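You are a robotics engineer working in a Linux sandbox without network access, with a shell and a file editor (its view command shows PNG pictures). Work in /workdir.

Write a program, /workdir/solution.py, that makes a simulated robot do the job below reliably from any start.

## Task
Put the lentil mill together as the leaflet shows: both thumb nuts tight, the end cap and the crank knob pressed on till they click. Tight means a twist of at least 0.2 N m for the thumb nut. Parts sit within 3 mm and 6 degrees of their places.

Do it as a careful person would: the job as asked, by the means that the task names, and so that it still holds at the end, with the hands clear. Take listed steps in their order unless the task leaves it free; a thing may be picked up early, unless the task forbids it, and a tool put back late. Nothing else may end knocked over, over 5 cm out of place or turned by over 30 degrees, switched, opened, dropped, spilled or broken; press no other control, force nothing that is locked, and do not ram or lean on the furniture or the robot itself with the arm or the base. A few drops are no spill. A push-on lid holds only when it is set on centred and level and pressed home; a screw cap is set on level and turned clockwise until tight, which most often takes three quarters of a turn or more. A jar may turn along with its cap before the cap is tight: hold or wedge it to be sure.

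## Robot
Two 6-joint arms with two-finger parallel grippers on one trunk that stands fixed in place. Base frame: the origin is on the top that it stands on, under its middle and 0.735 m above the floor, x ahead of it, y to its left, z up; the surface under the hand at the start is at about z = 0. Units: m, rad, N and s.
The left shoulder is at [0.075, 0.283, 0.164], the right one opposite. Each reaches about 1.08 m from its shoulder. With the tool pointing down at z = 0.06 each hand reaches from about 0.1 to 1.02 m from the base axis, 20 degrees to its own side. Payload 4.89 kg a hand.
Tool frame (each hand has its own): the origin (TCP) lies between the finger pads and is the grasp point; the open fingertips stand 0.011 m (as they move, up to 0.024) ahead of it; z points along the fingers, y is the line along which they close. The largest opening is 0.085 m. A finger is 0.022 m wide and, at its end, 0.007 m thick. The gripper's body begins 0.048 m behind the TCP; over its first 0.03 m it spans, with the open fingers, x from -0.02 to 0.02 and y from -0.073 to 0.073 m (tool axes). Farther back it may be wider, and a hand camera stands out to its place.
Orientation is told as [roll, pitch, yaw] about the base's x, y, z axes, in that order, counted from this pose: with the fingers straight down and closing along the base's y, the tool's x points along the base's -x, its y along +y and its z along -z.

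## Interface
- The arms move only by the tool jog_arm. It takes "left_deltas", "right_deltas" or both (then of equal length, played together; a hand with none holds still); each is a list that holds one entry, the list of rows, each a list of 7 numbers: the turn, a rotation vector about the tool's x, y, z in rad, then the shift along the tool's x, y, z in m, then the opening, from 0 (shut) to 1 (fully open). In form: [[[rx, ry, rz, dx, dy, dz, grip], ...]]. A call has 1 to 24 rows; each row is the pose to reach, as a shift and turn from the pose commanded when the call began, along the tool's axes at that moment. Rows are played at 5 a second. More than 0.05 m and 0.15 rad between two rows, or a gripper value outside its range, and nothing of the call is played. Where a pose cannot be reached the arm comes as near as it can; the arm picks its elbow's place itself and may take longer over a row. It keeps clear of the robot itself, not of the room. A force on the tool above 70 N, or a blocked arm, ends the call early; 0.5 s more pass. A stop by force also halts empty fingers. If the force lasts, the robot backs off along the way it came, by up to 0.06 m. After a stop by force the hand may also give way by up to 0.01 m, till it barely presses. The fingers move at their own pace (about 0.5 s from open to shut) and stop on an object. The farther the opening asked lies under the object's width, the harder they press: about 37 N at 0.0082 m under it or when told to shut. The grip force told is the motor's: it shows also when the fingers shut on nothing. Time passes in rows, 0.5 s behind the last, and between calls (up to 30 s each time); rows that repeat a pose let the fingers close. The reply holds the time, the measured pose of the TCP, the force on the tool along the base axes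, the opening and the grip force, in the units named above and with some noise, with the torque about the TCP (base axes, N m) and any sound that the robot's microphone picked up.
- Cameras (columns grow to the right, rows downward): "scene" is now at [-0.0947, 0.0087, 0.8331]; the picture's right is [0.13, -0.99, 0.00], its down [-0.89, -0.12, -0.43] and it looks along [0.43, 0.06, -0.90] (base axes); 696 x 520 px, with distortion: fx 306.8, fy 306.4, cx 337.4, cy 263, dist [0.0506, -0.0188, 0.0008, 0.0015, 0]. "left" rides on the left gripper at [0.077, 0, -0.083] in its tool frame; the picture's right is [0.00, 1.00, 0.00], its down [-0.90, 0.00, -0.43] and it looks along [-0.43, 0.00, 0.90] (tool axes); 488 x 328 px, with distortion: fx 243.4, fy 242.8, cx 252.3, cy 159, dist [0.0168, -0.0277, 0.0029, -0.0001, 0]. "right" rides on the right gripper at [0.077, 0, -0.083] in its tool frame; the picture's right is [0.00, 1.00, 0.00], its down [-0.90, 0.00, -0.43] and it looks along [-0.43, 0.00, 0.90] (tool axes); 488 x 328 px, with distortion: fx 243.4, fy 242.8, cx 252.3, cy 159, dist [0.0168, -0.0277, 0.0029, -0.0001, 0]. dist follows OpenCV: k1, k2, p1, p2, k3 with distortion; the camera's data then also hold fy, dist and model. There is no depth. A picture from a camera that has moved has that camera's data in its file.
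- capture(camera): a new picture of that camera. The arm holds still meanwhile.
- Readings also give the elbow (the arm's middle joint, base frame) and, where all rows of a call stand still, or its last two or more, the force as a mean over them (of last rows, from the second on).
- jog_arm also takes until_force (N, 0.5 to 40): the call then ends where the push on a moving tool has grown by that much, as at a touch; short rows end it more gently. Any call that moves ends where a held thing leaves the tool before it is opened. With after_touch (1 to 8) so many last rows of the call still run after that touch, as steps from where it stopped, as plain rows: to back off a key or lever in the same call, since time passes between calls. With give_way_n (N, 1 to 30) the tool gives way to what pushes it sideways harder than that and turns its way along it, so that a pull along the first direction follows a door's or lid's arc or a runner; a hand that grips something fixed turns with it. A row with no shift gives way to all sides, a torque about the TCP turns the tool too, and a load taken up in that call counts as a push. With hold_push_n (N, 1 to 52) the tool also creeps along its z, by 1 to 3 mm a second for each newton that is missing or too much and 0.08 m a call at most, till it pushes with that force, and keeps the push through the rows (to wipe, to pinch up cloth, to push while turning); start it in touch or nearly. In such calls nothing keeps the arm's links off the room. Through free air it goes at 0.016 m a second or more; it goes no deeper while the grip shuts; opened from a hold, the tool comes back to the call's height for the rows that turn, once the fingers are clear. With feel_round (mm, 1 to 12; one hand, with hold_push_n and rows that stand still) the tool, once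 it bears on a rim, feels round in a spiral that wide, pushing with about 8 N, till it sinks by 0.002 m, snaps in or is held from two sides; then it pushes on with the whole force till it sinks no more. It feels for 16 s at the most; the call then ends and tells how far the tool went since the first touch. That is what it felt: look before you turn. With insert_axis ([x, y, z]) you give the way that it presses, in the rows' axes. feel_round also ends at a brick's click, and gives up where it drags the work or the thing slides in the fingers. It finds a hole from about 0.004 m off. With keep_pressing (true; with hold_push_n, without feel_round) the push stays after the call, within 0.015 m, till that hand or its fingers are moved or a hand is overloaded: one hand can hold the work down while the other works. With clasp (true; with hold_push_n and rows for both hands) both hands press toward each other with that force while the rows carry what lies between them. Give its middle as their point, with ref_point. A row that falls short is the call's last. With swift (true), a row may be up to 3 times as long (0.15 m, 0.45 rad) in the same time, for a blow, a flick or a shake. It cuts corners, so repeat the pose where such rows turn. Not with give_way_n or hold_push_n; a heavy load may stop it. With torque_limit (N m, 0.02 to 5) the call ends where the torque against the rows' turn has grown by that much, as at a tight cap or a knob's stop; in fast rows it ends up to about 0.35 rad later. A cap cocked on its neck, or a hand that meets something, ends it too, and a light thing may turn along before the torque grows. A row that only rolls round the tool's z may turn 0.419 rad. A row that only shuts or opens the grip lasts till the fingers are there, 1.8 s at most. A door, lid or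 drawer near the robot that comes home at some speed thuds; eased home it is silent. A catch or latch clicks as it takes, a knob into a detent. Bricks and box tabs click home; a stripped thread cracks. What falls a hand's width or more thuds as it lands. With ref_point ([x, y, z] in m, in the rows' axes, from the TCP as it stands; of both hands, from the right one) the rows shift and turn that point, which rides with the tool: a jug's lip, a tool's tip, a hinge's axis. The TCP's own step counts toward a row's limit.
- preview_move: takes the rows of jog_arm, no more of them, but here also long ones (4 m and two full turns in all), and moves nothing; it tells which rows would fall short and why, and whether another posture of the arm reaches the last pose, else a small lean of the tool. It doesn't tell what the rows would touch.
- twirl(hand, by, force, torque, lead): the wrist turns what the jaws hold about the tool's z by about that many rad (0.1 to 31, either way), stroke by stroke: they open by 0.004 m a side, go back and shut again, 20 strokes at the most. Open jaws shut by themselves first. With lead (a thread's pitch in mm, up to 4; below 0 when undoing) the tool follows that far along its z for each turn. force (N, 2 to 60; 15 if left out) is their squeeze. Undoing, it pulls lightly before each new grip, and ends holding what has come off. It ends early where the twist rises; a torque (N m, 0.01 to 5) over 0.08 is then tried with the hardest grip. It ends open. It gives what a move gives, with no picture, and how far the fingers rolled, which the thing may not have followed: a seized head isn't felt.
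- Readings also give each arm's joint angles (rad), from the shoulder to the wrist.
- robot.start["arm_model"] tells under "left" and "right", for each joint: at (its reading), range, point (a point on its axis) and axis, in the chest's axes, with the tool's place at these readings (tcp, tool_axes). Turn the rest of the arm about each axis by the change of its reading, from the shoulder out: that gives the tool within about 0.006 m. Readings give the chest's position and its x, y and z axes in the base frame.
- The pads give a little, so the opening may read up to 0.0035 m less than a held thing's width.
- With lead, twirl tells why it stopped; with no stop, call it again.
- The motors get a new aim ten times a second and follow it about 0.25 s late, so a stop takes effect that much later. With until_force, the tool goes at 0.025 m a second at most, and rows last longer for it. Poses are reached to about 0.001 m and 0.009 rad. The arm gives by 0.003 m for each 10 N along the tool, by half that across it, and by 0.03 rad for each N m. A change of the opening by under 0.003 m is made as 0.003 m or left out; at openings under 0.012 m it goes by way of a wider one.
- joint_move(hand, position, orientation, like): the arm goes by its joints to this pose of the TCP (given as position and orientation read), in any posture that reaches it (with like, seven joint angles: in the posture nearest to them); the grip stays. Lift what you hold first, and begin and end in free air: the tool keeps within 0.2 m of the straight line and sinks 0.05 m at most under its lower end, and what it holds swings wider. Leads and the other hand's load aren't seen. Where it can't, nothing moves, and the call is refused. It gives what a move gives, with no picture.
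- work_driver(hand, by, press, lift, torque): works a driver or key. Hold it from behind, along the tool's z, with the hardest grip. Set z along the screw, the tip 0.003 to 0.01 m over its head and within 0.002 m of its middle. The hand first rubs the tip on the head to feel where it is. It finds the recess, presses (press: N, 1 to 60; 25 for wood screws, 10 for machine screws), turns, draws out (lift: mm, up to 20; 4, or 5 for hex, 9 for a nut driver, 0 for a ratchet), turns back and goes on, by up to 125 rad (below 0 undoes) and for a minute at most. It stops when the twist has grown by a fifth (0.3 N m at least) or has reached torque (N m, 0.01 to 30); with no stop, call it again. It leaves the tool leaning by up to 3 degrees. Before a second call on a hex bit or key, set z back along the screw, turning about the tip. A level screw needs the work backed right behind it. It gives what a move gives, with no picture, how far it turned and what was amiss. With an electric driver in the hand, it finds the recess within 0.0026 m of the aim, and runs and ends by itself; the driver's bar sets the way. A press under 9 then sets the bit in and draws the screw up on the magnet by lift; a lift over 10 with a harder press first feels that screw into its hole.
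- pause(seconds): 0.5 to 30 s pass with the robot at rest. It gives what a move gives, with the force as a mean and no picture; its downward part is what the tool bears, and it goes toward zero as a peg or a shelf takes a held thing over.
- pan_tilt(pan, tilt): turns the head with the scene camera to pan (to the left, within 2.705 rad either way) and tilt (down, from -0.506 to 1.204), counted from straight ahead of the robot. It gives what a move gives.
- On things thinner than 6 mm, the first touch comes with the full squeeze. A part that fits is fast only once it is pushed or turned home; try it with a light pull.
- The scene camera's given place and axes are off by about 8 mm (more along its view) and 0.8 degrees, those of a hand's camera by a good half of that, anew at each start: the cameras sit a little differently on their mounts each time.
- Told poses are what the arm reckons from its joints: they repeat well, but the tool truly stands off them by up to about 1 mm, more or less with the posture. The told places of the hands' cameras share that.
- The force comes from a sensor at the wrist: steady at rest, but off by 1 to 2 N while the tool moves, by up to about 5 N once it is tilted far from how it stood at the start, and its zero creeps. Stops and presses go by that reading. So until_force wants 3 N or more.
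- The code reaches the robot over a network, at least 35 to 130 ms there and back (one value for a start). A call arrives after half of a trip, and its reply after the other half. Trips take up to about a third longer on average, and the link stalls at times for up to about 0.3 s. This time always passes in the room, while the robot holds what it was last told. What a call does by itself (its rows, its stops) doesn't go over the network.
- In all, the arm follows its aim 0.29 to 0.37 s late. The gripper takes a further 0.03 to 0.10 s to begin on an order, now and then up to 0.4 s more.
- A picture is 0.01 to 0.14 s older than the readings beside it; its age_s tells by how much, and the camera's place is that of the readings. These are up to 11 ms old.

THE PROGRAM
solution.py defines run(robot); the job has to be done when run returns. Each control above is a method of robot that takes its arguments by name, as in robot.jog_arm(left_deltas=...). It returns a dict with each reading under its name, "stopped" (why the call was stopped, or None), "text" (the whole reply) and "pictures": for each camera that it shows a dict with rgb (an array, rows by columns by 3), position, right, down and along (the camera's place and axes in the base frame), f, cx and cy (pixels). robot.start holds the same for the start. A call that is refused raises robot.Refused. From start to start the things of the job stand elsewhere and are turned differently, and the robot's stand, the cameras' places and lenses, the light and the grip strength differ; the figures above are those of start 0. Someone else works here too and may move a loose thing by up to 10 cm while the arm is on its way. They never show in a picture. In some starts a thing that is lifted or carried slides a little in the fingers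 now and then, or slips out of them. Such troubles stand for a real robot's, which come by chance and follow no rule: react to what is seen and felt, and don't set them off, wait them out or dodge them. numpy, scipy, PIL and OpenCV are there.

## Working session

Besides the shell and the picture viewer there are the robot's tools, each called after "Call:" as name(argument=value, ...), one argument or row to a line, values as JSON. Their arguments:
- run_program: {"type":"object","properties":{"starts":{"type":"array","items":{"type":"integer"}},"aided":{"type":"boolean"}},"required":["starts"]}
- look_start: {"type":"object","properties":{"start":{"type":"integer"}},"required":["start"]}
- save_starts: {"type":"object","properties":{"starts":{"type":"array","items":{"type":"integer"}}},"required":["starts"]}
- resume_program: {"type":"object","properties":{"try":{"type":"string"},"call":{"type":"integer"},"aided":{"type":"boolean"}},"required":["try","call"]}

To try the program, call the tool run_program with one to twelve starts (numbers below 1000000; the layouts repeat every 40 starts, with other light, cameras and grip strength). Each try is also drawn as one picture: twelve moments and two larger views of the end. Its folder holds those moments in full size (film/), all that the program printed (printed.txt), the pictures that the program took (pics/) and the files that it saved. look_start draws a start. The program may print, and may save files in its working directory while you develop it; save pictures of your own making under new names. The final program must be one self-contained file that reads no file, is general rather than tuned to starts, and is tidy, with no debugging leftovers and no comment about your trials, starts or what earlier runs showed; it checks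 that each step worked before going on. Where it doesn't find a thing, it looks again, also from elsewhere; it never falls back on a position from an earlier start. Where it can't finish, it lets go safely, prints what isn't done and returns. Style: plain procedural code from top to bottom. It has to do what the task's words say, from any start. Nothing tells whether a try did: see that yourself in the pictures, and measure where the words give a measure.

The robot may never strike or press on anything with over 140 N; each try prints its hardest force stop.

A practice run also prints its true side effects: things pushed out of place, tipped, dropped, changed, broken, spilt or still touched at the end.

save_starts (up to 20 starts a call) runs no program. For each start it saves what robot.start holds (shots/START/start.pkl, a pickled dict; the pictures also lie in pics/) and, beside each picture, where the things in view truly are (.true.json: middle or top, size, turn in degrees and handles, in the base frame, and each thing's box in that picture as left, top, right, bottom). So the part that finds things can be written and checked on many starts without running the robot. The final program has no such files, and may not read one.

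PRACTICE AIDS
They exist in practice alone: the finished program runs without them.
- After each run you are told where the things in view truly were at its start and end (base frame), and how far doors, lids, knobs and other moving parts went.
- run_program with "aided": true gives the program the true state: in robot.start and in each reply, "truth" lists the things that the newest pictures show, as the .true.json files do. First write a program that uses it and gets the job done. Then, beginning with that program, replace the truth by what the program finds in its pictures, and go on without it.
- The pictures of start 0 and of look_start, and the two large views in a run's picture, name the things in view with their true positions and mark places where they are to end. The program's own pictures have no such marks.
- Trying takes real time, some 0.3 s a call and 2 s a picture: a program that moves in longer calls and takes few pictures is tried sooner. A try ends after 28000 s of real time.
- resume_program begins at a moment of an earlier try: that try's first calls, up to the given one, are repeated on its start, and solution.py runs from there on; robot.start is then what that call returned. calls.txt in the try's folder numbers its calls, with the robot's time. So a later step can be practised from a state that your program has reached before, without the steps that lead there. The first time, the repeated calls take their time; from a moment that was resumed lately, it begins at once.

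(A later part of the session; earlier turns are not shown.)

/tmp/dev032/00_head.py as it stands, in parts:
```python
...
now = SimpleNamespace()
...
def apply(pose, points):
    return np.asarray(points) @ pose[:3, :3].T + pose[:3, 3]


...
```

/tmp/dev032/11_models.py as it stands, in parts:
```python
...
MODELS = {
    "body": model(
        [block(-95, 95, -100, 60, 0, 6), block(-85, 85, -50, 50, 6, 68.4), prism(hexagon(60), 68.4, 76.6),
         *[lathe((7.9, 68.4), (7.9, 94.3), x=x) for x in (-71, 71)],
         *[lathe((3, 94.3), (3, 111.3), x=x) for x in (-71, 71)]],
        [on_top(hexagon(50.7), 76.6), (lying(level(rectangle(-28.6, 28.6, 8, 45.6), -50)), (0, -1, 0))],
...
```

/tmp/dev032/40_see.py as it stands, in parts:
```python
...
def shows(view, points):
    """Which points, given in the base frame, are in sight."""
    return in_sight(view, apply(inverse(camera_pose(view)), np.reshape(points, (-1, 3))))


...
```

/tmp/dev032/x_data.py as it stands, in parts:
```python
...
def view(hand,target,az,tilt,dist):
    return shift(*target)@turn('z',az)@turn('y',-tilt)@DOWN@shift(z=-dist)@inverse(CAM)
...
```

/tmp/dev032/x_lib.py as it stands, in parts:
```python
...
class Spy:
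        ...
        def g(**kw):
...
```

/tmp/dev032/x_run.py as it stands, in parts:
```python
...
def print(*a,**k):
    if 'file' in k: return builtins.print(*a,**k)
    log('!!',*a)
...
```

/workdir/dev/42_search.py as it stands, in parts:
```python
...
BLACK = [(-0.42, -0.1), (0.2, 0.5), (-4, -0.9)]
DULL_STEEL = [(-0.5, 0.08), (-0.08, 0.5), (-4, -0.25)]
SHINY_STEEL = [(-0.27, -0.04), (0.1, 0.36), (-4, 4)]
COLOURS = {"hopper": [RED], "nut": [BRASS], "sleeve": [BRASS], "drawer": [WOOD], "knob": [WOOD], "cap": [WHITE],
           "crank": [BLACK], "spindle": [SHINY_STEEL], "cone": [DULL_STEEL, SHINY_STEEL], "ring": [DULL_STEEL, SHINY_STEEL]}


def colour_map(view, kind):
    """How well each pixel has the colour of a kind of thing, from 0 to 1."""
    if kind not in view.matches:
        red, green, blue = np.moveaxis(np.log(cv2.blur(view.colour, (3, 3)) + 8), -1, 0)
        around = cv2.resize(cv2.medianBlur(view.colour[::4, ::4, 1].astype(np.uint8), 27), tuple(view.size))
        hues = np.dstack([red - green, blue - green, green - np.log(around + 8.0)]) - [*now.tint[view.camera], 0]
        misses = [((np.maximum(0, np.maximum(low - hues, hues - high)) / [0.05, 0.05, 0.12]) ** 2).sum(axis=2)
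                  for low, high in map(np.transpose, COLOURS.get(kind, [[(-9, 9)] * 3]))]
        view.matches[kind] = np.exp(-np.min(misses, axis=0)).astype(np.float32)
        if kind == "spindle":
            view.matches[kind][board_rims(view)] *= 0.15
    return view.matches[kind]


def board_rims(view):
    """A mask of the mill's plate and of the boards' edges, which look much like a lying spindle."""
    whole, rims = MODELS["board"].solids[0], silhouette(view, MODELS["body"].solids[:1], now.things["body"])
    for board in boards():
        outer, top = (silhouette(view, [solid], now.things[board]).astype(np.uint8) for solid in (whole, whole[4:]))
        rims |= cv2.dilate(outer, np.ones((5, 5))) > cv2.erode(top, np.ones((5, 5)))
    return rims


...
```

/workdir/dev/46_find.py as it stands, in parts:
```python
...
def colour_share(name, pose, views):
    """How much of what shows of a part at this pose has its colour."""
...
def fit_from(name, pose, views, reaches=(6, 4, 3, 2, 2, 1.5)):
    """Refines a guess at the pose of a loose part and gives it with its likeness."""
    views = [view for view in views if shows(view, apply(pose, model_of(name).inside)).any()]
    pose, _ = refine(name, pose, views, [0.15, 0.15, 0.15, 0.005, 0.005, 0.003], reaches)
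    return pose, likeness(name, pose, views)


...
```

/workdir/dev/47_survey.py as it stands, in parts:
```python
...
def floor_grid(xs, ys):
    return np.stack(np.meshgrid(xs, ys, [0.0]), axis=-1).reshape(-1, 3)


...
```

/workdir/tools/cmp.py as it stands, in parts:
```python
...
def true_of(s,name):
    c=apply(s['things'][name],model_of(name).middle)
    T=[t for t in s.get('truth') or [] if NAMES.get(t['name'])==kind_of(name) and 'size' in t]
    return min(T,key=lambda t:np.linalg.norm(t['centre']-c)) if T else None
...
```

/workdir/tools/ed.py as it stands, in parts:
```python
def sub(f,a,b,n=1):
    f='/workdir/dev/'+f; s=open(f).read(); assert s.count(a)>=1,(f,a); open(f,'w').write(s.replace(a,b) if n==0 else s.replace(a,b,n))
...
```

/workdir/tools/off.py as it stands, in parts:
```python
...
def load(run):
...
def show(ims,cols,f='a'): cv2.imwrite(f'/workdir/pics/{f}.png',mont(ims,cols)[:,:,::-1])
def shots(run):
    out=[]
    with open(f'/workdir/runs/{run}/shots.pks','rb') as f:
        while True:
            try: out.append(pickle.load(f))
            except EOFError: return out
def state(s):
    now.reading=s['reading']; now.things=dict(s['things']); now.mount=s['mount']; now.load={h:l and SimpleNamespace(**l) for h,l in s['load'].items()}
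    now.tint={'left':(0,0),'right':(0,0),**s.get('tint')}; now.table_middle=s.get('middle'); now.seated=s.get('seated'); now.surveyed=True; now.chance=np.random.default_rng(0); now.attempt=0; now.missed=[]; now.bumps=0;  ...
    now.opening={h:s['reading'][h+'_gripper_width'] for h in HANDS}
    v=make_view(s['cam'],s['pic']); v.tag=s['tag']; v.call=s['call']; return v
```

```bash
cd /workdir && for f in dev/x_lib.py dev/x_run.py dev/x_drop.py dev/x_res.py tools/ed.py tools/off.py tools/see.py tools/cmp.py tools/digest.py tools/plan.py tools/fake.py tools/det.py tools/two.sh tools/build.sh; do echo "## $f"; cat $f; done; ls /tmp/*.py; ls runs | tail -30
```

```text
## dev/x_lib.py
import pickle,time,os
np.set_printoptions(precision=2,suppress=True,linewidth=200,legacy='1.25')
SH=[]; TR={}; CALLS=[0]
NAMES={'mill body':'body','flour drawer':'drawer','mill spindle':'spindle','grinding cone':'cone','grinding ring':'ring','mill hopper':'hopper','spacer sleeve':'sleeve','mill crank':'crank','thumb nut':'nut','spindle end cap':'cap','wooden crank knob':'knob','lentil mill leaflet':'leaflet','mill parts board':'board'}
def log(*a):
    with open('log.txt','a') as f: print('[%d %.0fs]'%(CALLS[0],now.reading['clock']),*[('%.4g'%x if isinstance(x,float) else x) for x in a],file=f)
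def from_truth():
    now.things={}; cnt={}
    for i,t in enumerate(TR.values()):
        k=NAMES[t['name']]; cnt[k]=cnt.get(k,0)+1
        now.things[k+' %d'%cnt[k] if k in('nut','board') else k]=shift(*t['centre'])@turn('z',np.radians(t['yaw']))@turn('x',np.radians(t['tilt']) if t['tilt']>40 else 0)@shift(*-MODELS[k].middle)@shift(z=-0.0075 if t['size'][2]==0.025 else 0)
class Spy:
    """counts calls, keeps pictures and truth"""
    def __init__(s,r): s.r=r; s.start=r.start; s.Refused=r.Refused
    def __getattr__(s,k):
        f=getattr(s.r,k)
        def g(**kw):
            CALLS[0]+=1; r=f(**kw)
            if k=='capture':
                cam=kw['camera']
                SH.append(dict(tag=getattr(now,'tag',''),call=CALLS[0],cam=cam,pic=r['pictures'][cam],truth=r.get('truth'),things=dict(now.things),mount=dict(now.mount),tint=dict(now.tint),middle=now.table_middle,seated=list(now.seated),load={h:l and dict(vars(l)) for h,l in now.load.items()},reading={k:v for k,v in now.reading.items() if k not in('pictures','truth','text','arm_model')}))
                pickle.dump(SH.pop(),open('shots.pks','ab'))
            elif 'short' in r.get('text','') or 'fell' in r.get('text',''): log('  <short>',k,[l[:300] for l in r['text'].split('\n') if 'short' in l or 'fell' in l])
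            elif r.get('stopped') and 'as was asked;' not in r['stopped'] or r.get('heard') or k=='twirl': log('  <%s>'%k,r.get('stopped'),r.get('heard'),r.get('fingers rolled'))
            return r
        return g
def checkpoint(tag):
    pickle.dump((CALLS[0],{k:v for k,v in vars(now).items() if k not in('robot','reading')}),open(f'cp_{tag}.pkl','wb')); log('checkpoint',tag,'cpu %.0f'%time.process_time())
def restore(robot,path):
    CALLS[0],d=pickle.load(open(path,'rb')); vars(now).update(d); now.robot=Spy(robot); now.reading=dict(robot.start); now.reading.update(robot.pause(seconds=0.5)); CALLS[0]+=1
def force(h): return np.array(now.reading[h+'_force'])
def rel(name): return step_between(now.things['body']@SEATS[name],now.things[name])*1000

def init(robot): begin(Spy(robot))
## dev/x_run.py
import builtins
def print(*a,**k):
    if 'file' in k: return builtins.print(*a,**k)
    log('!!',*a)
_run,_persist=run,persist
def persist(step,*a):
    now.tag=tag='_'.join([step.__name__,*a]).replace(' ','')
    def guarded(*a):
        try: return step(*a)
        except (Failed,now.robot.Refused): raise
        except Exception as e:
            import traceback; log('CRASH',traceback.format_exc()[-900:]); raise Failed('crash')
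    guarded.__name__=step.__name__
    ok=_persist(guarded,*a)
    if ok: checkpoint(tag)
    else: builtins.print('FAILED',tag)
    return ok
def run(robot): _run(Spy(robot))
## dev/x_drop.py

# injected drops
DROPS={28:['spindle','nut 1'],8:['drawer','ring','knob'],34:['nut 2','crank'],0:['spindle','hopper','cap'],4:['cone','sleeve','crank'],9:['drawer','nut 1','knob'],
 10:['spindle','ring','sleeve'],15:['cone','hopper','cap'],18:['ring','nut 2','crank'],21:['spindle','nut 1','knob'],24:['cone','sleeve','cap'],27:['drawer','hopper','crank']}
START=int(os.getcwd().split('start')[-1]) if 'start' in os.getcwd() else -1
TODO=list(DROPS.get(START,[])); DUE={}; RNG=np.random.default_rng(START+1000); CPU=[0.0]
class Stop(BaseException): pass
_Spy=Spy
class Spy(_Spy):
    def __getattr__(s,k):
        g=_Spy.__getattr__(s,k)
        def h(**kw):
            if now.reading['clock']>2450: raise Stop()
            clock=now.reading['clock']+time.process_time()-CPU[0]
            try:
                for hand in HANDS:
                    load=now.load[hand]
                    if k=='jog_arm' and hand+'_deltas' in kw and load and load.name in TODO and len(kw)==1:
                        DUE.setdefault(load.name,clock+RNG.uniform(1.2,5.5))
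                        rows=kw[hand+'_deltas'][0]; n=max(0,math.ceil((DUE[load.name]-clock)/0.2))
                        if n<len(rows)-1:
                            TODO.remove(load.name)
                            rows=[r[:6]+[min(1,(load.width+0.016)/FULL_OPENING) if i>=n else 0.0] for i,r in enumerate(rows[:n+3])]
                            r=g(**{hand+'_deltas':[rows]}); log('INJECT',load.name,np.array(r[hand+'_position']))
                            r=g(**{hand+'_deltas':[[[0,0,0,0,0,0,0.0]]]}); r['stopped']='a held thing left the tool (injected)'
                            return r
                return g(**kw)
            finally: CPU[0]=time.process_time()
        return h
def run(robot):
    try: _run(Spy(robot))
    except Stop: builtins.print('OUT OF TIME')
## dev/x_res.py
def run(robot):
    """continues from the checkpoint whose clock matches robot.start"""
    import glob
    best=None
    for line in open('/workdir/resume.txt').read().split():
        run_,tag=line.split(':')
        clock=[float(l.split()[1][:-2]) for l in open(f'/workdir/runs/{run_}/log.txt') if 'checkpoint '+tag+' ' in l][0]
        if abs(clock-robot.start['clock'])<1.5: best=run_,tag
    restore(robot,'/workdir/runs/%s/cp_%s.pkl'%best)
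    tags=['_'.join([s[0].__name__,*s[1:]]).replace(' ','') for s in STEPS]
    for step in STEPS[tags.index(best[1])+1:]:
        if not persist(*step): break
    persist(clear_hands)
## tools/ed.py
def sub(f,a,b,n=1):
    f='/workdir/dev/'+f; s=open(f).read(); assert s.count(a)>=1,(f,a); open(f,'w').write(s.replace(a,b) if n==0 else s.replace(a,b,n))
def cut(f,a,b,new):
    f='/workdir/dev/'+f; s=open(f).read(); i=s.index(a); j=s.index(b,i) if b else len(s); open(f,'w').write(s[:i]+new+s[j:])
## tools/off.py
import glob,pickle,sys,time
for f in sorted(glob.glob('/workdir/dev/[0-9]*.py')): exec(compile(open(f).read(),f,'exec'))
exec(open('/workdir/dev/x_lib.py').read())
sys.path.insert(0,'/workdir/tools')
from mont import mont
np.set_printoptions(precision=2,suppress=True,linewidth=170)
now.blind=[]
def load(run):
    sh=pickle.load(open(f'/workdir/runs/{run}/shots.pkl','rb')); TR.clear()
    now.mount={c:np.eye(4) for c in('left','right','scene')}; now.things={}; now.load={h:None for h in HANDS}
    vs=[]
    for s in sh:
        now.reading=s['reading']; v=make_view(s['cam'],s['pic']); v.tag=s['tag']; v.reading=s['reading']; vs.append(v)
        for t in s.get('truth') or []:
            if 'size' in t: TR[(t['name'],tuple(t['centre']))]=t
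    return vs
def overlay(view,shape,pose,size=300,pad=1.25,both=False,text='',gam=0.6):
    C=inverse(camera_pose(view))@pose
    sh=facing(shape,inverse(C)[:3,3]); sh=sh[in_sight(view,apply(C,shape.points[sh]))]; px=to_pixels(view,apply(C,shape.points[sh])); al=to_pixels(view,apply(C,shape.corners))
    c=(al.min(0)+al.max(0))/2; r=np.ptp(al,axis=0).max()/2*pad+3; k=size/(2*r)
    M=np.array([[k,0,size/2-k*c[0]],[0,k,size/2-k*c[1]]])
    im=cv2.warpAffine(view.colour,M,(size,size),flags=cv2.INTER_CUBIC)
    im=(255*(np.clip(im,0,255)/255.)**gam).astype('u1')
    for p in px@M[:,:2].T+M[:,2]: cv2.circle(im,(int(p[0]*4),int(p[1]*4)),3,(0,255,0),-1,cv2.LINE_AA,2)
    im=im[::-1,::-1].copy(); cv2.putText(im,text,(2,12),0,0.42,(255,0,255),1)
    return im
def show(ims,cols,f='a'): cv2.imwrite(f'/workdir/pics/{f}.png',mont(ims,cols)[:,:,::-1])
def shots(run):
    out=[]
    with open(f'/workdir/runs/{run}/shots.pks','rb') as f:
        while True:
            try: out.append(pickle.load(f))
            except EOFError: return out
def state(s):
    now.reading=s['reading']; now.things=dict(s['things']); now.mount=s['mount']; now.load={h:l and SimpleNamespace(**l) for h,l in s['load'].items()}
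    now.tint={'left':(0,0),'right':(0,0),**s.get('tint')}; now.table_middle=s.get('middle'); now.seated=s.get('seated'); now.surveyed=True; now.chance=np.random.default_rng(0); now.attempt=0; now.missed=[]; now.bumps=0; now.blind=[h for h in HANDS if h not in s.get('tint') and len(s.get('tint'))>1]
    now.opening={h:s['reading'][h+'_gripper_width'] for h in HANDS}
    v=make_view(s['cam'],s['pic']); v.tag=s['tag']; v.call=s['call']; return v
## tools/see.py
# see.py run name call... : overlays of the believed pose
exec(open('/workdir/tools/cmp.py').read().split("if __name__")[0])
ims=[]
for a in sys.argv[1:]:
    run,name,calls=a.split(':'); name=name.replace('_',' '); S=shots(run)
    for s in S:
        if str(s['call']) in calls.split(','):
            v=state(s); P=s['things'].get(name); 
            if P is None: continue
            ims.append(overlay(v,model_of(name),P,size=300,pad=2.0 if model_of(name).radius<0.03 else 1.2,text='%s %s %d'%(run[9:],name,s['call'])))
show(ims,5)
## tools/cmp.py
# believed vs true pose of held parts (and body) in each shot of runs
exec(open('/workdir/tools/off.py').read())
def true_of(s,name):
    c=apply(s['things'][name],model_of(name).middle)
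    T=[t for t in s.get('truth') or [] if NAMES.get(t['name'])==kind_of(name) and 'size' in t]
    return min(T,key=lambda t:np.linalg.norm(t['centre']-c)) if T else None
def diff(s,name,pose=None):
    pose=s['things'][name] if pose is None else pose; t=true_of(s,name)
    return t and ((t['centre']-apply(pose,model_of(name).middle))*1000,t['tilt'],round(math.degrees(lean(pose))))
if __name__=='__main__' and len(sys.argv)>1:
  for run in sys.argv[1:]:
    print('==',run)
    for s in shots(run):
        for h,l in s['load'].items():
            if l and (d:=diff(s,l['name'])):
                b=diff(s,'body')
                print(s['call'],s['cam'][0],l['name'],'off',d[0].round(1),'tilt true/bel',d[1],d[2],'body',b and b[0].round(1))
## tools/digest.py
# per step: seconds (cpu), pushes p, watches w, failures !
import sys,re,glob
for run in sys.argv[1:]:
  for d in sorted(glob.glob(f'/workdir/runs/{run}*')):
    out=[]; t0=0; c0=0; p=w=f=0
    for l in open(d+'/log.txt'):
        m=re.match(r'\[(\d+) (\d+)s\] (.*)',l)
        if not m: continue
        t=int(m[2]); x=m[3]
        p+=x.startswith('push'); f+=x.startswith('!!'); w+=bool(re.match(r'load \S+( \d)? 2 False',x)) and not re.match(r'load nut 2 1 ',x)
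        if x.startswith('checkpoint'):
            tag=x.split()[1]; c=int(x.split()[3])
            out.append('%s %d%s%s%s'%(tag.replace('put_on_','').replace('press_on_','').replace('tighten_nut','t').replace('start_','').replace('_drawer','').replace('_hands','').replace('_crank','')[:4],t-t0,'p%d'%p*(p>1),'w'*w,'!'*f)); t0=t; c0=c; p=w=f=0
    print(d.split('start')[1],' '.join(out),'cpu',c0)
## tools/plan.py
# whole job with a kinematic robot and perfect perception
exec(open('/workdir/tools/fake.py').read())
from truth import layout
def world(n):
    T=layout(n)
    for run in glob.glob(f'/workdir/runs/0*_start{n}'):
        if run[14:17] in('009','010','024','025'):
            S=shots(run[14:]) if os.path.exists(run+'/shots.pks') else pickle.load(open(run+'/shots.pkl','rb')) if os.path.exists(run+'/shots.pkl') else []
            T+=[t for s in S[:15] for t in s.get('truth') or [] if 'size' in t]
    W={}; rng=np.random.default_rng(n); U=[]
    for t in sorted(T,key=lambda t:('board' not in t['name'],-t['centre'][1])):
        if any(u['name']==t['name'] and np.linalg.norm(np.subtract(u['centre'],t['centre']))<0.02 for u in U): continue
        U.append(t); k=NAMES[t['name']]; name=k if k not in('nut','board') else k+(' 2' if k+' 1' in W else ' 1'); c=np.array(t['centre']); yaw=np.radians(t['yaw']); d=rng.uniform(0,6.28)
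        if k=='board': c[2]=0.005
        if 3<t['tilt']<60:
            e=[(np.abs(apply(inverse(W[b]),c))[:2]-[.135,.15],W[b]) for b in W if 'board' in b]
            if e:
                o,B=min(e,key=lambda e:abs(e[0].max())); a=o.argmax(); v=B[:3,a]*np.sign(apply(inverse(B),c)[a]); d=math.atan2(v[1],v[0])
        W[name]=shift(*c)@turn('z',d)@turn('y',np.radians(t['tilt']))@turn('z',yaw-d)@shift(*-MODELS[k].middle)
    if 'spindle' not in W and 'board 1' in W: W['spindle']=W['board 1']@shift(.08,0,.01)
    W['holder']=shift(*W['spindle'][:2,3],0.01)
    return W
if os.path.exists('/workdir/tools/worlds.pkl'): WORLDS=pickle.load(open('/workdir/tools/worlds.pkl','rb'))
else: WORLDS={n:world(n) for n in range(40)}; pickle.dump(WORLDS,open('/workdir/tools/worlds.pkl','wb'))
def take_view(c): L['pics']+=1; return SimpleNamespace(told=tool_pose(c)@CAMERA,camera=c)
def best_fit(name,*a,**k):
    P=now.things[name]; low=apply(P,model_of(name).corners)[:,2].min()
    return shift(z=0.0034 if name in L['moved'] and (low<-0.002 or 0.005<low<0.008) else 0)@P,0.7
likeness=lambda *a:0.7; settled=lambda n,p,v:(p,0.7); refine=lambda n,p,*a,**k:(p,0.7); shows=lambda v,p:np.ones(1); has_hold=lambda *a:True; mill_seen=lambda v:now.things["body"]
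crank_seen=lambda v:(seat_of("crank"),.7); _is_at=is_at; is_at=lambda n,s,h=None: bool(h) and _is_at(n,s,h)
def log(*a):
    if a[0]=='aside': L['moved'].append(a[1]); print('[%s %s %d>%d]'%(a[1],a[2][0],math.degrees(a[4]),math.degrees(a[5])),end=' ')
    if a[0]=='pregrasp' and a[-1]>4.5: print('(%s %.1f)'%(a[1],a[-1]),end=' ')
_print=print
def job(n):
    global L; L={'pics':0,'moved':[]}; t0=time.time()
    init(Fake(n)); now.things=dict(WORLDS[n]); now.surveyed=True; now.mount={c:np.eye(4) for c in('left','right','scene')}
    nap=[t for m in os.listdir('/workdir/shots') if int(m)%40==n for f in glob.glob(f'/workdir/shots/{m}/pics/*.true.json') for t in json.load(open(f))['things'] if t['name']=='napkin']
    now.table_middle=(nap[0]['centre'][1]+0.594 if nap else round(now.things['leaflet'][1,3]/0.05)*0.05)-0.01
    print(n,end=': '); persist(clear_hands)
    for step in STEPS[1:]:
        name=step[1] if len(step)>1 else 'drawer' if 'drawer' in step[0].__name__ else 'knob'
        if name not in now.things or name in('knob','cap') and 'crank' not in now.things: print('-'+name,end=' '); continue
        if not persist(*step): print('FAILED',end=' '); break
    persist(clear_hands); print('%dp %.0f/%.0fs'%(L['pics'],now.robot.t,time.time()-t0),flush=True)
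import json
if len(sys.argv)>1:
    for n in ([int(a) for a in sys.argv[2:]] or list(range(40)))[int(sys.argv[1])::2]: job(n)
## tools/fake.py
# kinematic stand-in for the robot: checks planning offline (no pictures but the start ones)
exec(open('/workdir/tools/off.py').read())
class Fake:
    class Refused(Exception): pass
    def __init__(s,n):
        s.start=pickle.load(open(f'/workdir/shots/{n}/start.pkl','rb')); s.r=dict(s.start); now.reading=s.r; s.pose={h:tool_pose(h) for h in HANDS}; s.t=0
    def reply(s):
        r={'stopped':None,'text':'','clock':s.t,'heard':'snap'}
        for h in HANDS:
            P=s.pose[h]; r[h+'_position']=P[:3,3]; r[h+'_orientation']=Rotation.from_matrix((P@DOWN)[:3,:3]).as_euler('xyz')
            r[h+'_joint angles']=np.insert(joints_for(h,P[None])[0][0],2,0)
        return r
    def jog_arm(s,**k):
        for h in HANDS:
            if h+'_deltas' in k: rows=k[h+'_deltas'][0]; s.pose[h]=s.pose[h]@nudge(np.array(rows[-1][:6])); s.t+=0.2*len(rows)+0.6
        return s.reply()
    def twirl(s,**k): s.t+=25; return {**s.reply(),'stopped':'torque'}
    def preview_move(s,**k): return {'text':'every row is in reach'}
    def pan_tilt(s,**k): return s.reply()
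    def capture(s,camera): return {'pictures':s.start['pictures']}
class Spy:
    def __new__(c,r): return r
## tools/det.py
exec(open('/workdir/tools/off.py').read())
import os
def survey_data(run):
    n=int(run.split('start')[1]); S=shots(run); now.mount={c:np.eye(4) for c in('left','right','scene')}; now.load={h:None for h in HANDS}
    now.things=dict(S[0]['things']); now.seated=[]; V=[]; TR.clear(); now.views={}
    for s in S[:15]:
        now.reading=s['reading']; v=make_view(s['cam'],s['pic']); v.tag=s['tag']; V.append(v)
        for t in s.get('truth') or []:
            if 'size' in t: TR[(t['name'],)+tuple(np.round(t['centre'][:2],2))]=t
            elif t['name']=='napkin': now.true_middle=t['centre'][1]+0.594
    now.table_middle=table_middle(V[0],now.things['body'][1,3])
    return V
def err(kind,P):
    c=apply(P,MODELS[kind].middle); ts=[t for t in TR.values() if NAMES[t['name']]==kind]
    if not ts: return 999,999,999
    t=min(ts,key=lambda t:np.linalg.norm(t['centre']-c)); tl=math.degrees(lean(P))
    if MODELS[kind].reversible: tl=min(tl,180-tl); t={**t,'tilt':min(t['tilt'],180-t['tilt'])}
    return round(np.linalg.norm((t['centre']-c)[:2 if kind=='board' else 3])*1000),round(tl-t['tilt']),round(wrap(math.degrees(heading(P))-t['yaw'],360/MODELS[kind].symmetry)) if MODELS[kind].symmetry<ROUND and t['tilt']<30 else 0
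RUNS=['024_start%d'%n for n in (0,1,2,3,7,10,14,17,29,30)]
def room(run):
    V=survey_data(run); now.things,now.mount,now.table_middle,now.tint=pickle.load(open(f'/workdir/runs/{run}/room.pkl','rb')); return V
def true_poses(run,V):
    f=f'/workdir/runs/{run}/true.pkl'
    if os.path.exists(f): return pickle.load(open(f,'rb'))
    out={}
    for t in TR.values():
        k=NAMES[t['name']]
        if k in('body','board','leaflet'): continue
        n=k if k!='nut' else 'nut %d'%(1+('nut 1' in out)); c=np.array(t['centre']); best=None; yaw=np.radians(t['yaw'])
        W=[v for v in V if v.camera!='scene' and shows(v,c)[0]]
        for d in (np.arange(24)*np.pi/12 if 3<t['tilt']<175 else [0]):
            T=shift(*c)@turn('z',d)@turn('x',np.radians(t['tilt']))@turn('z',yaw-d)@shift(*-model_of(n).middle)
            T,s=refine(n,T,W,[.03,.03,.1,.001,.001,.001],(2,1.5))
            if best is None or s>best[0]: best=s,T
        out[n]=best[1]
    pickle.dump(out,open(f,'wb')); return out
## tools/two.sh
#!/bin/bash
export MALLOC_MMAP_THRESHOLD_=1000000000 MALLOC_TRIM_THRESHOLD_=1000000000 OMP_NUM_THREADS=1 OPENBLAS_NUM_THREADS=1; cd /workdir; f=$1; shift
python3 $f 0 "$@" > /tmp/a.txt 2>&1 & python3 $f 1 "$@" > /tmp/b.txt 2>&1; wait; cat /tmp/a.txt /tmp/b.txt
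## tools/build.sh
#!/bin/bash
cd /workdir; cat dev/[0-9]*.py "$@" > solution.py; python3 -m py_compile solution.py
/tmp/a.py
/tmp/an.py
/tmp/at.py
/tmp/at2.py
/tmp/c1.py
/tmp/dbg.py
/tmp/dbg2.py
/tmp/e.py
/tmp/e1.py
/tmp/m.py
/tmp/q.py
/tmp/r.py
/tmp/r2.py
/tmp/sp.py
/tmp/t.py
/tmp/v1.py
/tmp/v2.py
/tmp/w.py
027_start4
027_start5
027_start6
028_start20
029_start6
030_start6
031_start1
031_start11
031_start13
031_start14
031_start19
031_start2
031_start3
031_start30
031_start5
031_start6
031_start7
031_start8
032_start0
032_start10
032_start15
032_start18
032_start21
032_start24
032_start27
032_start28
032_start34
032_start4
032_start8
032_start9
```

```bash
cd /workdir && cat > /tmp/n.py <<'EOF'
import json,glob,numpy as np
for n in range(40):
    T=[t for f in glob.glob(f'/workdir/shots/{n}/pics/*.true.json') for t in json.load(open(f))['things']]
    nap=[t for t in T if t['name']=='napkin']
    if nap and n<6: print(n,nap[0])
    if nap:
        c=np.array(nap[0]['centre']); near=[(t['name'][-6:],np.round(np.array(t['centre'])-c,3)[:2].tolist()) for t in T if 'size' in t and 'board' not in t['name'] and abs(t['centre'][1]-c[1])<0.1]
        print(n,c,near[:3])
names=set(t['name'] for n in range(40) for f in glob.glob(f'/workdir/shots/{n}/pics/*.true.json') for t in json.load(open(f))['things']); print(names)
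EOF
python3 /tmp/n.py; cat /tmp/q.py; cat /tmp/r.py
```

```text
3 {'name': 'napkin', 'centre': [0.282, -0.594, 0.022], 'corners': [[0.171, -0.568, 0.001], [0.195, -0.643, 0.003], [0.389, -0.596, 0.006], [0.367, -0.539, 0.001]], 'top_z': 0.057, 'own_corners': [[0.389, -0.596, 0.006], [0.291, -0.558, 0.001], [0.171, -0.568, 0.001], [0.261, -0.652, 0.001]], 'lies_open': 0.16, 'box': [531, 248, 576, 292]}
3 [ 0.282 -0.594  0.022] []
4 {'name': 'napkin', 'centre': [0.282, -0.594, 0.022], 'corners': [[0.171, -0.568, 0.001], [0.195, -0.643, 0.003], [0.389, -0.596, 0.006], [0.367, -0.539, 0.001]], 'top_z': 0.057, 'own_corners': [[0.389, -0.596, 0.006], [0.291, -0.558, 0.001], [0.171, -0.568, 0.001], [0.261, -0.652, 0.001]], 'lies_open': 0.16, 'box': [527, 207, 561, 248]}
4 [ 0.282 -0.594  0.022] []
6 [ 0.282 -0.594  0.022] []
7 [ 0.282 -0.594  0.022] []
8 [ 0.282 -0.744  0.022] [('sleeve', [0.011, 0.061]), ('sleeve', [0.011, 0.061]), ('sleeve', [0.011, 0.061])]
9 [ 0.282 -0.694  0.022] []
11 [ 0.282 -0.594  0.022] []
13 [ 0.281 -0.494  0.022] []
17 [ 0.282 -0.644  0.022] []
22 [ 0.282 -0.694  0.022] []
26 [ 0.282 -0.694  0.022] []
29 [ 0.282 -0.594  0.022] [('sleeve', [0.131, 0.073]), ('sleeve', [0.131, 0.073]), ('sleeve', [0.131, 0.073])]
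30 [ 0.282 -0.544  0.022] []
32 [ 0.282 -0.644  0.021] [('nd cap', [-0.038, 0.075]), ('nd cap', [-0.038, 0.075]), ('nd cap', [-0.038, 0.075])]
34 [ 0.282 -0.694  0.022] []
36 [ 0.281 -0.594  0.022] []
39 [ 0.282 -0.744  0.022] []
{'grinding cone', 'lentil mill leaflet', 'flour drawer', 'spindle end cap', 'thumb nut', 'mill body', 'mill crank', 'grinding ring', 'spacer sleeve', 'napkin', 'mill spindle', 'wooden crank knob', 'mill parts board', 'mill hopper'}
exec(open('/workdir/tools/det.py').read())
for run in RUNS:
    survey_data(run); c={}
    for t in TR.values(): c[NAMES[t['name']]]=c.get(NAMES[t['name']],0)+1
    print(run,{k:v for k,v in c.items() if v!=1+(k in('nut','board'))},end=' ')
import sys; C_=sys.argv[1:]; sys.argv=sys.argv[:1]
exec(open('/tmp/dbg2.py').read())
for n in range(40)[int(C_[0])::2]:
    setup(n)
    for name in SEATS:
        if name not in now.things: continue
        c=middle_of(name)
        if min(np.hypot(c[0]-.06,abs(c[1])-.42)-0.22,np.hypot(*c[:2])-0.2)>0: continue
        r=[]; t0=time.time()
        for h in HANDS:
            now.parked.discard(h); park(h); H=holds_on(h,name,now.things[name]); r.append((len(H[2]),round(H[2].min(initial=99),1)))
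        if max(a[0] for a in r)<15 or min(a[1] for a in r)>3: print(n,name,c,'lean %.0f'%math.degrees(lean(now.things[name])),r,'%.1fs'%(time.time()-t0),flush=True)
```

View /workdir/pics/a.png

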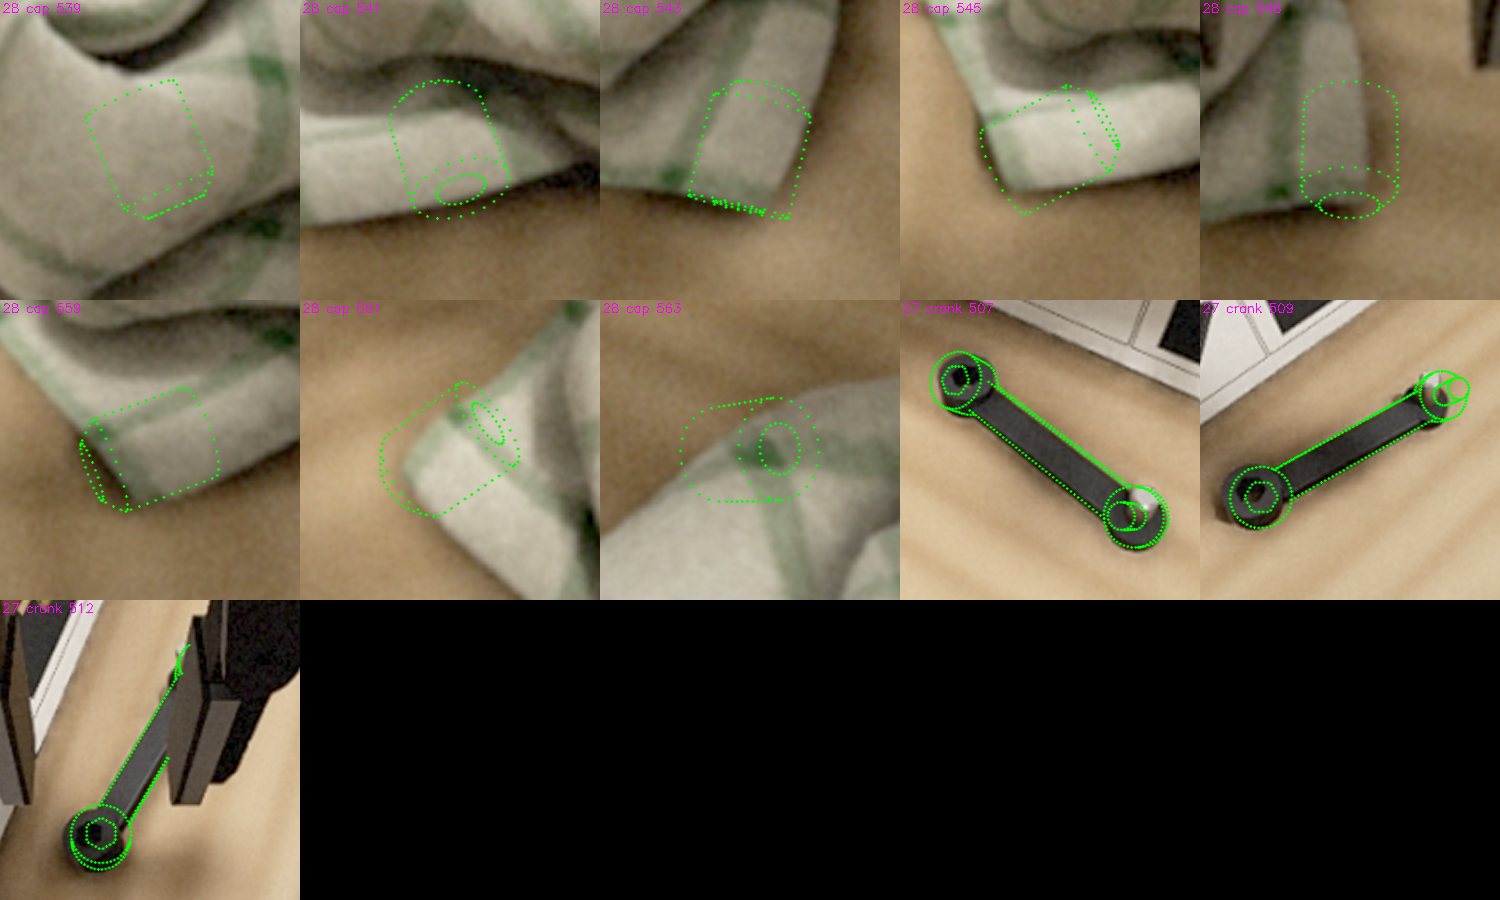

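```bash
cd /workdir && cat > /tmp/h.py <<'EOF'
exec(open('/workdir/tools/cmp.py').read().split("if __name__")[0])
ims=[]
for run in ['032_start28','032_start8','032_start18','031_start7']:
    S=shots(run); last=[s for s in S if s['tag']=='start_drawer'][0]
    for s in S[:8]:
        if s['tag']=='survey' and s['cam']=='right' and len(ims)<99:
            s2=dict(s,tint=last['tint'],mount=last['mount']); v=state(s2); now.blind=[]
            m=colour_map(v,'cap'); im=v.colour.astype('u1').copy(); im2=(np.dstack([m]*3)*255).astype('u1')
            if s is [q for q in S if q['tag']=='survey' and q['cam']=='right'][1]: ims+= [im,im2]
show(ims,4)
EOF
python3 /tmp/h.py
```

```text
(no output)
```

View /workdir/pics/a.png

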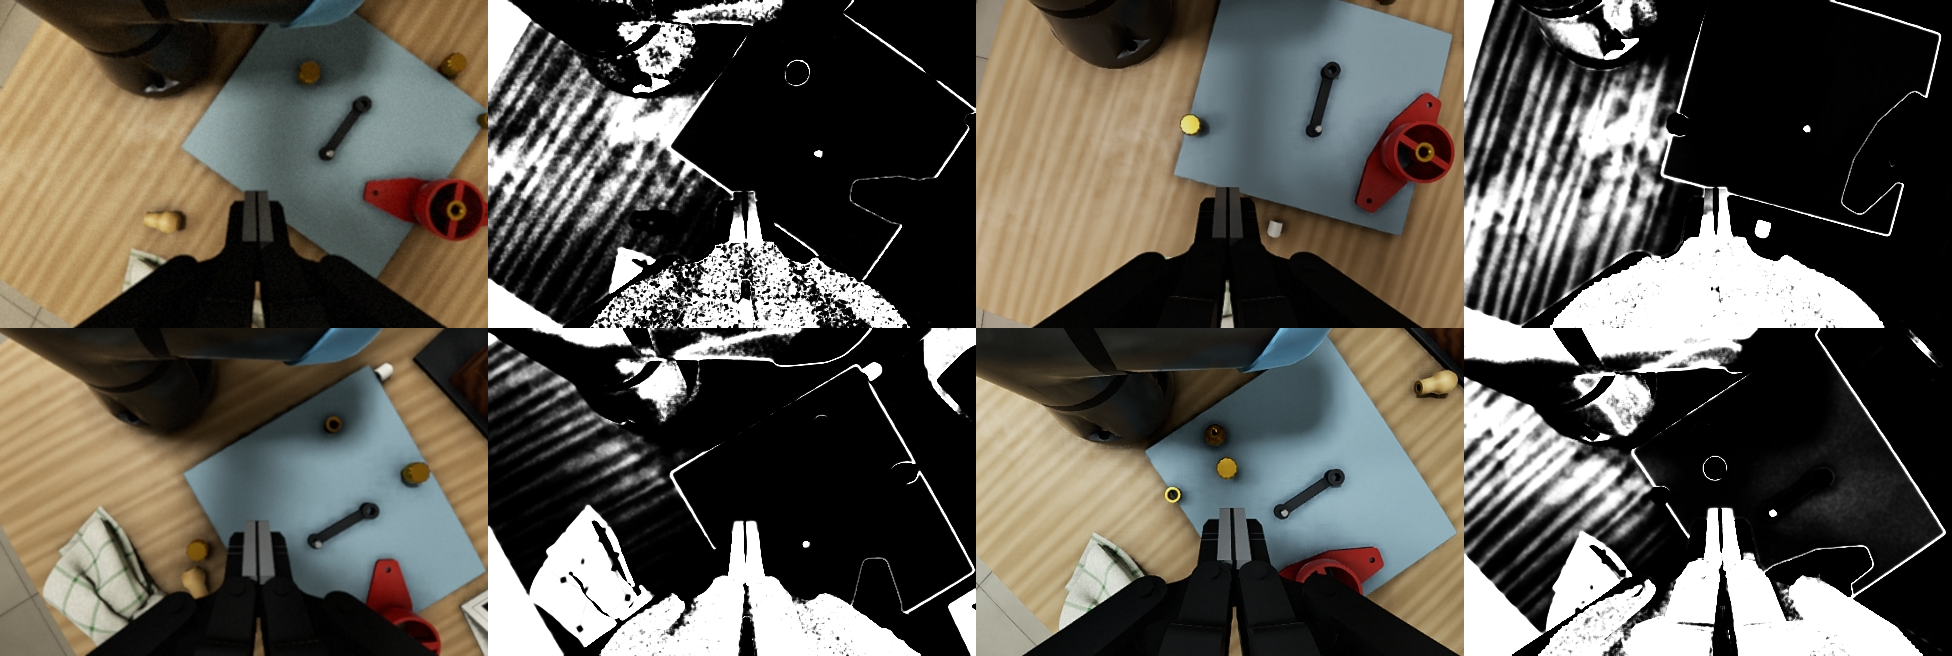

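```bash
cd /workdir && cat > /tmp/h.py <<'EOF'
exec(open('/workdir/tools/cmp.py').read().split("if __name__")[0])
COLOURS['cloth']=[[(-3,-0.27),(-0.3,0.16),(-0.8,4)]]
ims=[]
for run in ['032_start28','032_start8','032_start18','031_start7','032_start0','032_start4','032_start9','032_start10','032_start15','032_start34','031_start1','031_start13']:
    S=shots(run); last=[s for s in S if s['tag']=='start_drawer'][0]
    P=np.array([0.282,last['middle']-0.594,0.02]); got=[]
    for s in S:
        if s['cam']=='scene' : continue
        s2=dict(s,tint=last['tint'],mount=last['mount']); v=state(s2); now.blind=[]
        n=shows(v,P+floor_grid(np.arange(-.08,.09,.02),[-.03,0,.03])).mean()
        if n>0.3: got.append((np.linalg.norm(v.told[:3,3]-P),v))
    if not got: continue
    got.sort(key=lambda g:g[0])
    for d,v in (got[0],got[-1]):
        m=colour_map(v,'cloth'); im=v.colour.astype('u1').copy(); im[m>0.6]=(255,0,255); ims.append(cv2.resize(im,None,fx=.8,fy=.8,interpolation=cv2.INTER_AREA))
show(ims[:20],5)
EOF
python3 /tmp/h.py
```

```text
(no output)
```

View /workdir/pics/a.png

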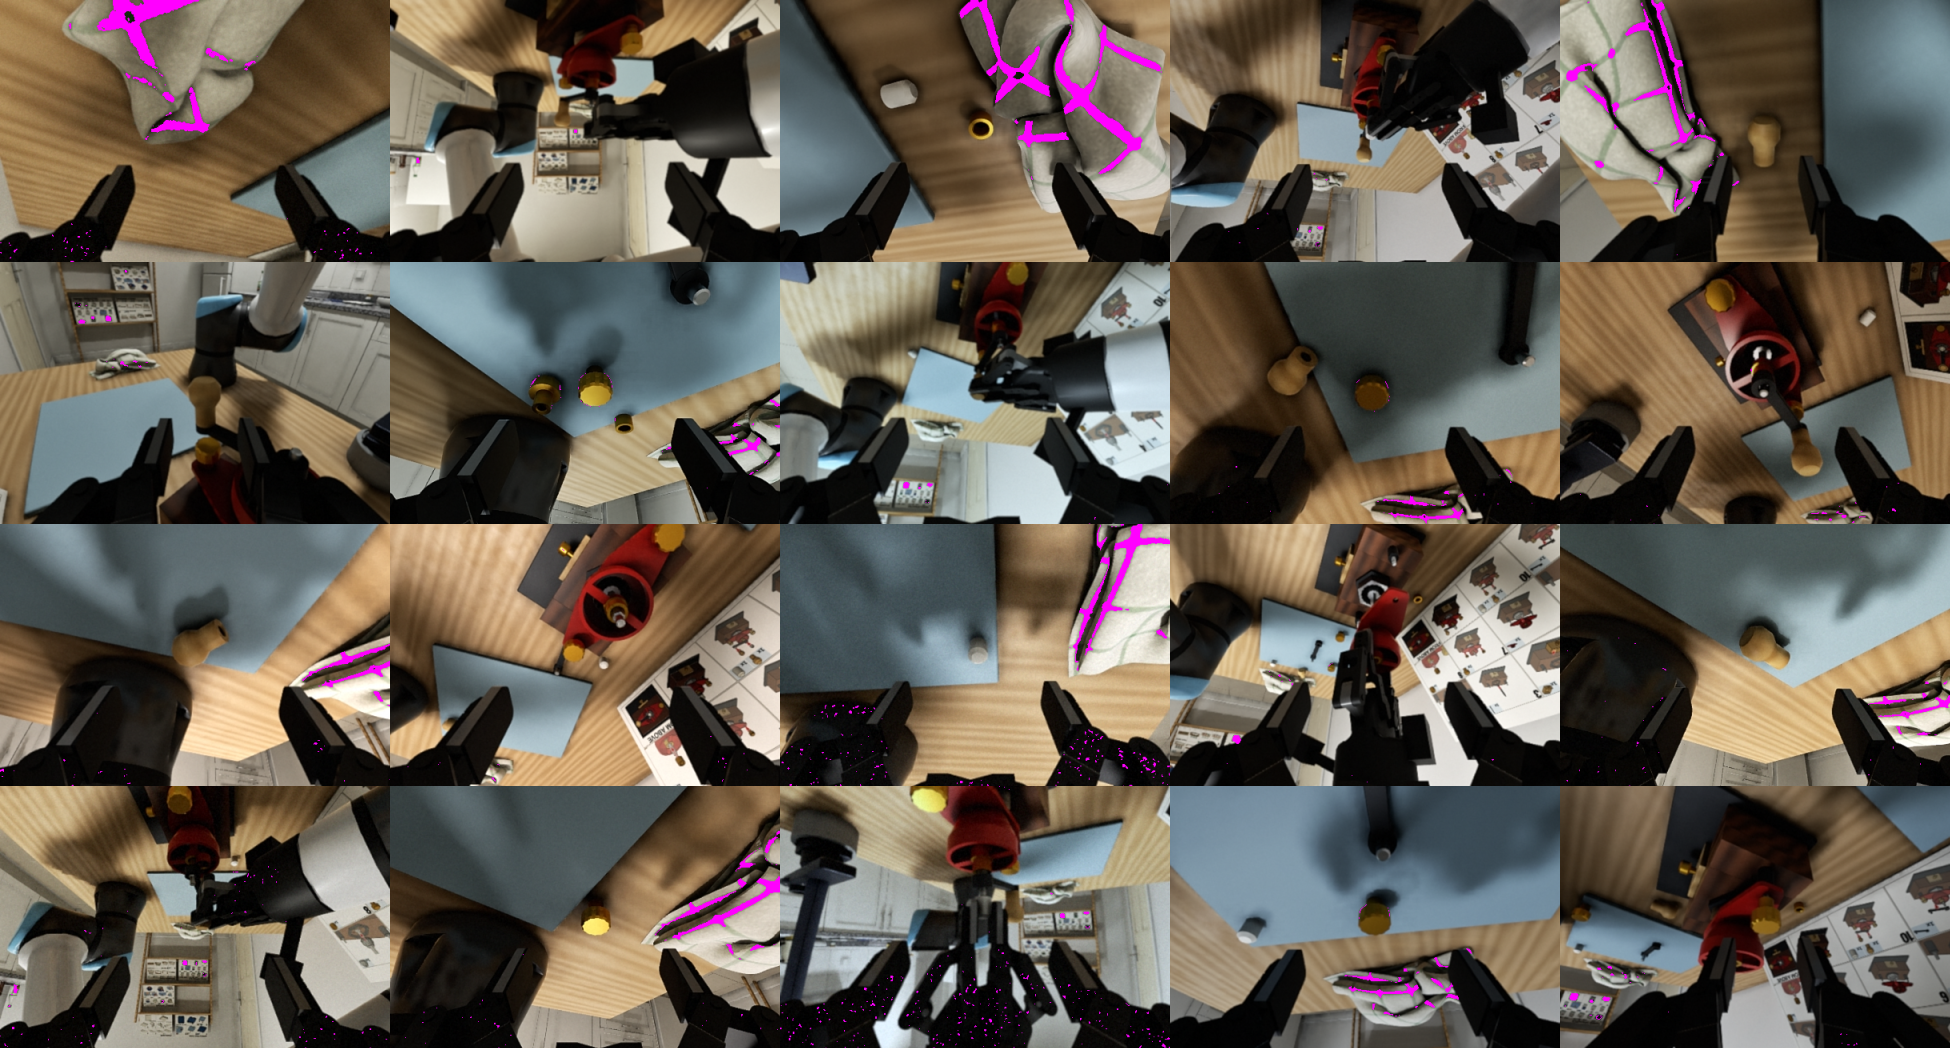

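```bash
cd /workdir && python3 - <<'EOF'
exec(open('tools/ed.py').read())
sub('42_search.py','''SHINY_STEEL = [(-0.27, -0.04), (0.1, 0.36), (-4, 4)]
''','''SHINY_STEEL = [(-0.27, -0.04), (0.1, 0.36), (-4, 4)]
GREEN = [(-3, -0.27), (-0.3, 0.18), (-0.8, 4)]
''')
sub('42_search.py','''"crank": [BLACK], "spindle": [SHINY_STEEL], "cone": [DULL_STEEL, SHINY_STEEL], "ring": [DULL_STEEL, SHINY_STEEL]}''',
'''"crank": [BLACK], "spindle": [SHINY_STEEL], "cone": [DULL_STEEL, SHINY_STEEL],
           "ring": [DULL_STEEL, SHINY_STEEL], "stripe": [GREEN]}''')
sub('42_search.py','''            view.matches[kind][board_rims(view)] *= 0.15
''','''            view.matches[kind][board_rims(view)] *= 0.15
        if kind == "cap":
            view.matches[kind][cloth(view, view.matches[kind] > 0.2)] *= 0.1
''')
sub('42_search.py','''def board_rims(view):''','''def cloth(view, white):
    """A mask of the white that joins on to green stripes: a napkin, whose folds look much like the cap."""
    stripes = (colour_map(view, "stripe") > 0.6) & (view.colour[..., 1] > 35)
    return ndimage.binary_dilation(stripes, np.ones((3, 3)), iterations=40, mask=white | stripes)


def board_rims(view):''')
EOF
cat > /tmp/h.py <<'EOF'
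exec(open('/workdir/tools/cmp.py').read().split("if __name__")[0])
import os
for d in sorted(glob.glob('/workdir/runs/03[12]_start*'))[int(sys.argv[1])::2]:
    run=d.split('/')[-1]; S=shots(run); out=[]
    for s in S:
        if s['tag']=='press_on_cap' and 'cap' in s['things'] and not any(s['load'].values()) and 'cap' not in s['seated']:
            v=state(s); P=s['things']['cap']; t=true_of(s,'cap'); e=np.linalg.norm(t['centre']-apply(P,MODELS['cap'].middle)) if t else 9
            P,sc=fit_from('cap',P,[v]); new=colour_share('cap',P,[v]); c=cloth; cloth=lambda v,w:w&False; v.matches={}; old=colour_share('cap',P,[v]); cloth=c
            out.append('%s%.2f(%.1f>%.1f)'%('F' if e>0.03 else '',sc,old,new))
    print(run,*out[:12],flush=True)
EOF
tools/two.sh /tmp/h.py
```

```text
031_start1 0.69(0.9>0.9) 0.68(1.0>1.0) 0.66(1.0>1.0) 0.58(1.0>1.0) 0.64(1.0>1.0) 0.77(1.0>1.0) 0.73(1.0>1.0)
031_start13 0.62(1.0>1.0) 0.59(1.0>1.0) 0.59(1.0>1.0) 0.61(1.0>1.0)
031_start19 0.68(1.0>1.0) 0.76(1.0>1.0) 0.65(1.0>1.0) 0.69(1.0>1.0)
031_start3 0.72(0.7>0.7) 0.73(0.9>0.9) 0.85(1.0>1.0) 0.78(1.0>1.0)
031_start5 0.75(1.0>1.0) 0.75(1.0>1.0) 0.75(1.0>1.0) 0.67(1.0>1.0)
031_start7 0.79(1.0>1.0) 0.70(1.0>1.0) 0.69(1.0>1.0) 0.83(1.0>1.0)
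032_start0 0.63(1.0>1.0) 0.65(0.9>0.9) 0.59(0.9>0.9) F0.15(0.4>0.4) F0.16(0.4>0.4) F0.30(0.8>0.8) 0.68(1.0>1.0) 0.65(1.0>1.0) 0.66(1.0>1.0) 0.43(1.0>1.0)
032_start15 0.64(1.0>1.0) 0.74(1.0>1.0) 0.67(1.0>1.0) F0.12(0.3>0.3) 0.71(1.0>1.0) 0.71(0.9>0.9) 0.73(1.0>1.0) 0.66(1.0>1.0)
032_start21
032_start27
032_start34 0.59(0.7>0.7) 0.60(0.7>0.7) 0.00(0.0>0.0) 0.00(0.0>0.0) 0.60(1.0>1.0)
032_start8 0.61(1.0>1.0) 0.61(0.7>0.7) 0.68(1.0>1.0) 0.67(1.0>1.0) 0.74(1.0>1.0) 0.65(1.0>1.0) 0.57(0.8>0.8)
031_start11
031_start14
031_start2 0.66(1.0>1.0) 0.67(1.0>1.0) 0.18(0.9>0.1) 0.67(1.0>1.0)
031_start30 0.71(0.8>0.8) 0.74(0.8>0.8) 0.79(0.9>0.9) 0.68(1.0>1.0) 0.58(1.0>1.0) 0.57(1.0>1.0) 0.53(1.0>1.0)
031_start6 0.71(1.0>1.0) 0.77(1.0>1.0) 0.65(1.0>1.0) 0.63(1.0>1.0)
031_start8
032_start10 0.72(1.0>1.0) 0.71(1.0>1.0) 0.67(1.0>1.0) 0.71(1.0>1.0)
032_start18 0.54(0.8>0.8) 0.61(0.8>0.8) 0.67(1.0>1.0) 0.75(1.0>1.0)
032_start24 0.71(1.0>1.0) 0.71(1.0>1.0) 0.73(1.0>1.0) F0.27(0.6>0.6) 0.28(1.0>1.0) 0.82(1.0>1.0) 0.70(1.0>1.0) 0.72(1.0>1.0) 0.58(0.9>0.9) 0.76(1.0>1.0) 0.49(1.0>1.0)
032_start28 F0.02(1.0>0.1) F0.05(0.8>0.1) F0.10(0.9>0.1) F0.07(1.0>0.1) F0.08(0.6>0.1) F0.15(0.5>0.5) F0.09(0.7>0.1) F0.06(0.9>0.1) F0.02(0.7>0.1) F0.02(0.8>0.1) F0.02(0.5>0.1) F0.03(1.0>0.1)
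032_start4 0.64(1.0>1.0) 0.65(0.7>0.7) 0.71(1.0>1.0) 0.69(1.0>1.0)
032_start9 0.45(0.9>0.9) 0.70(0.7>0.7) 0.68(1.0>1.0) 0.63(1.0>1.0)
```

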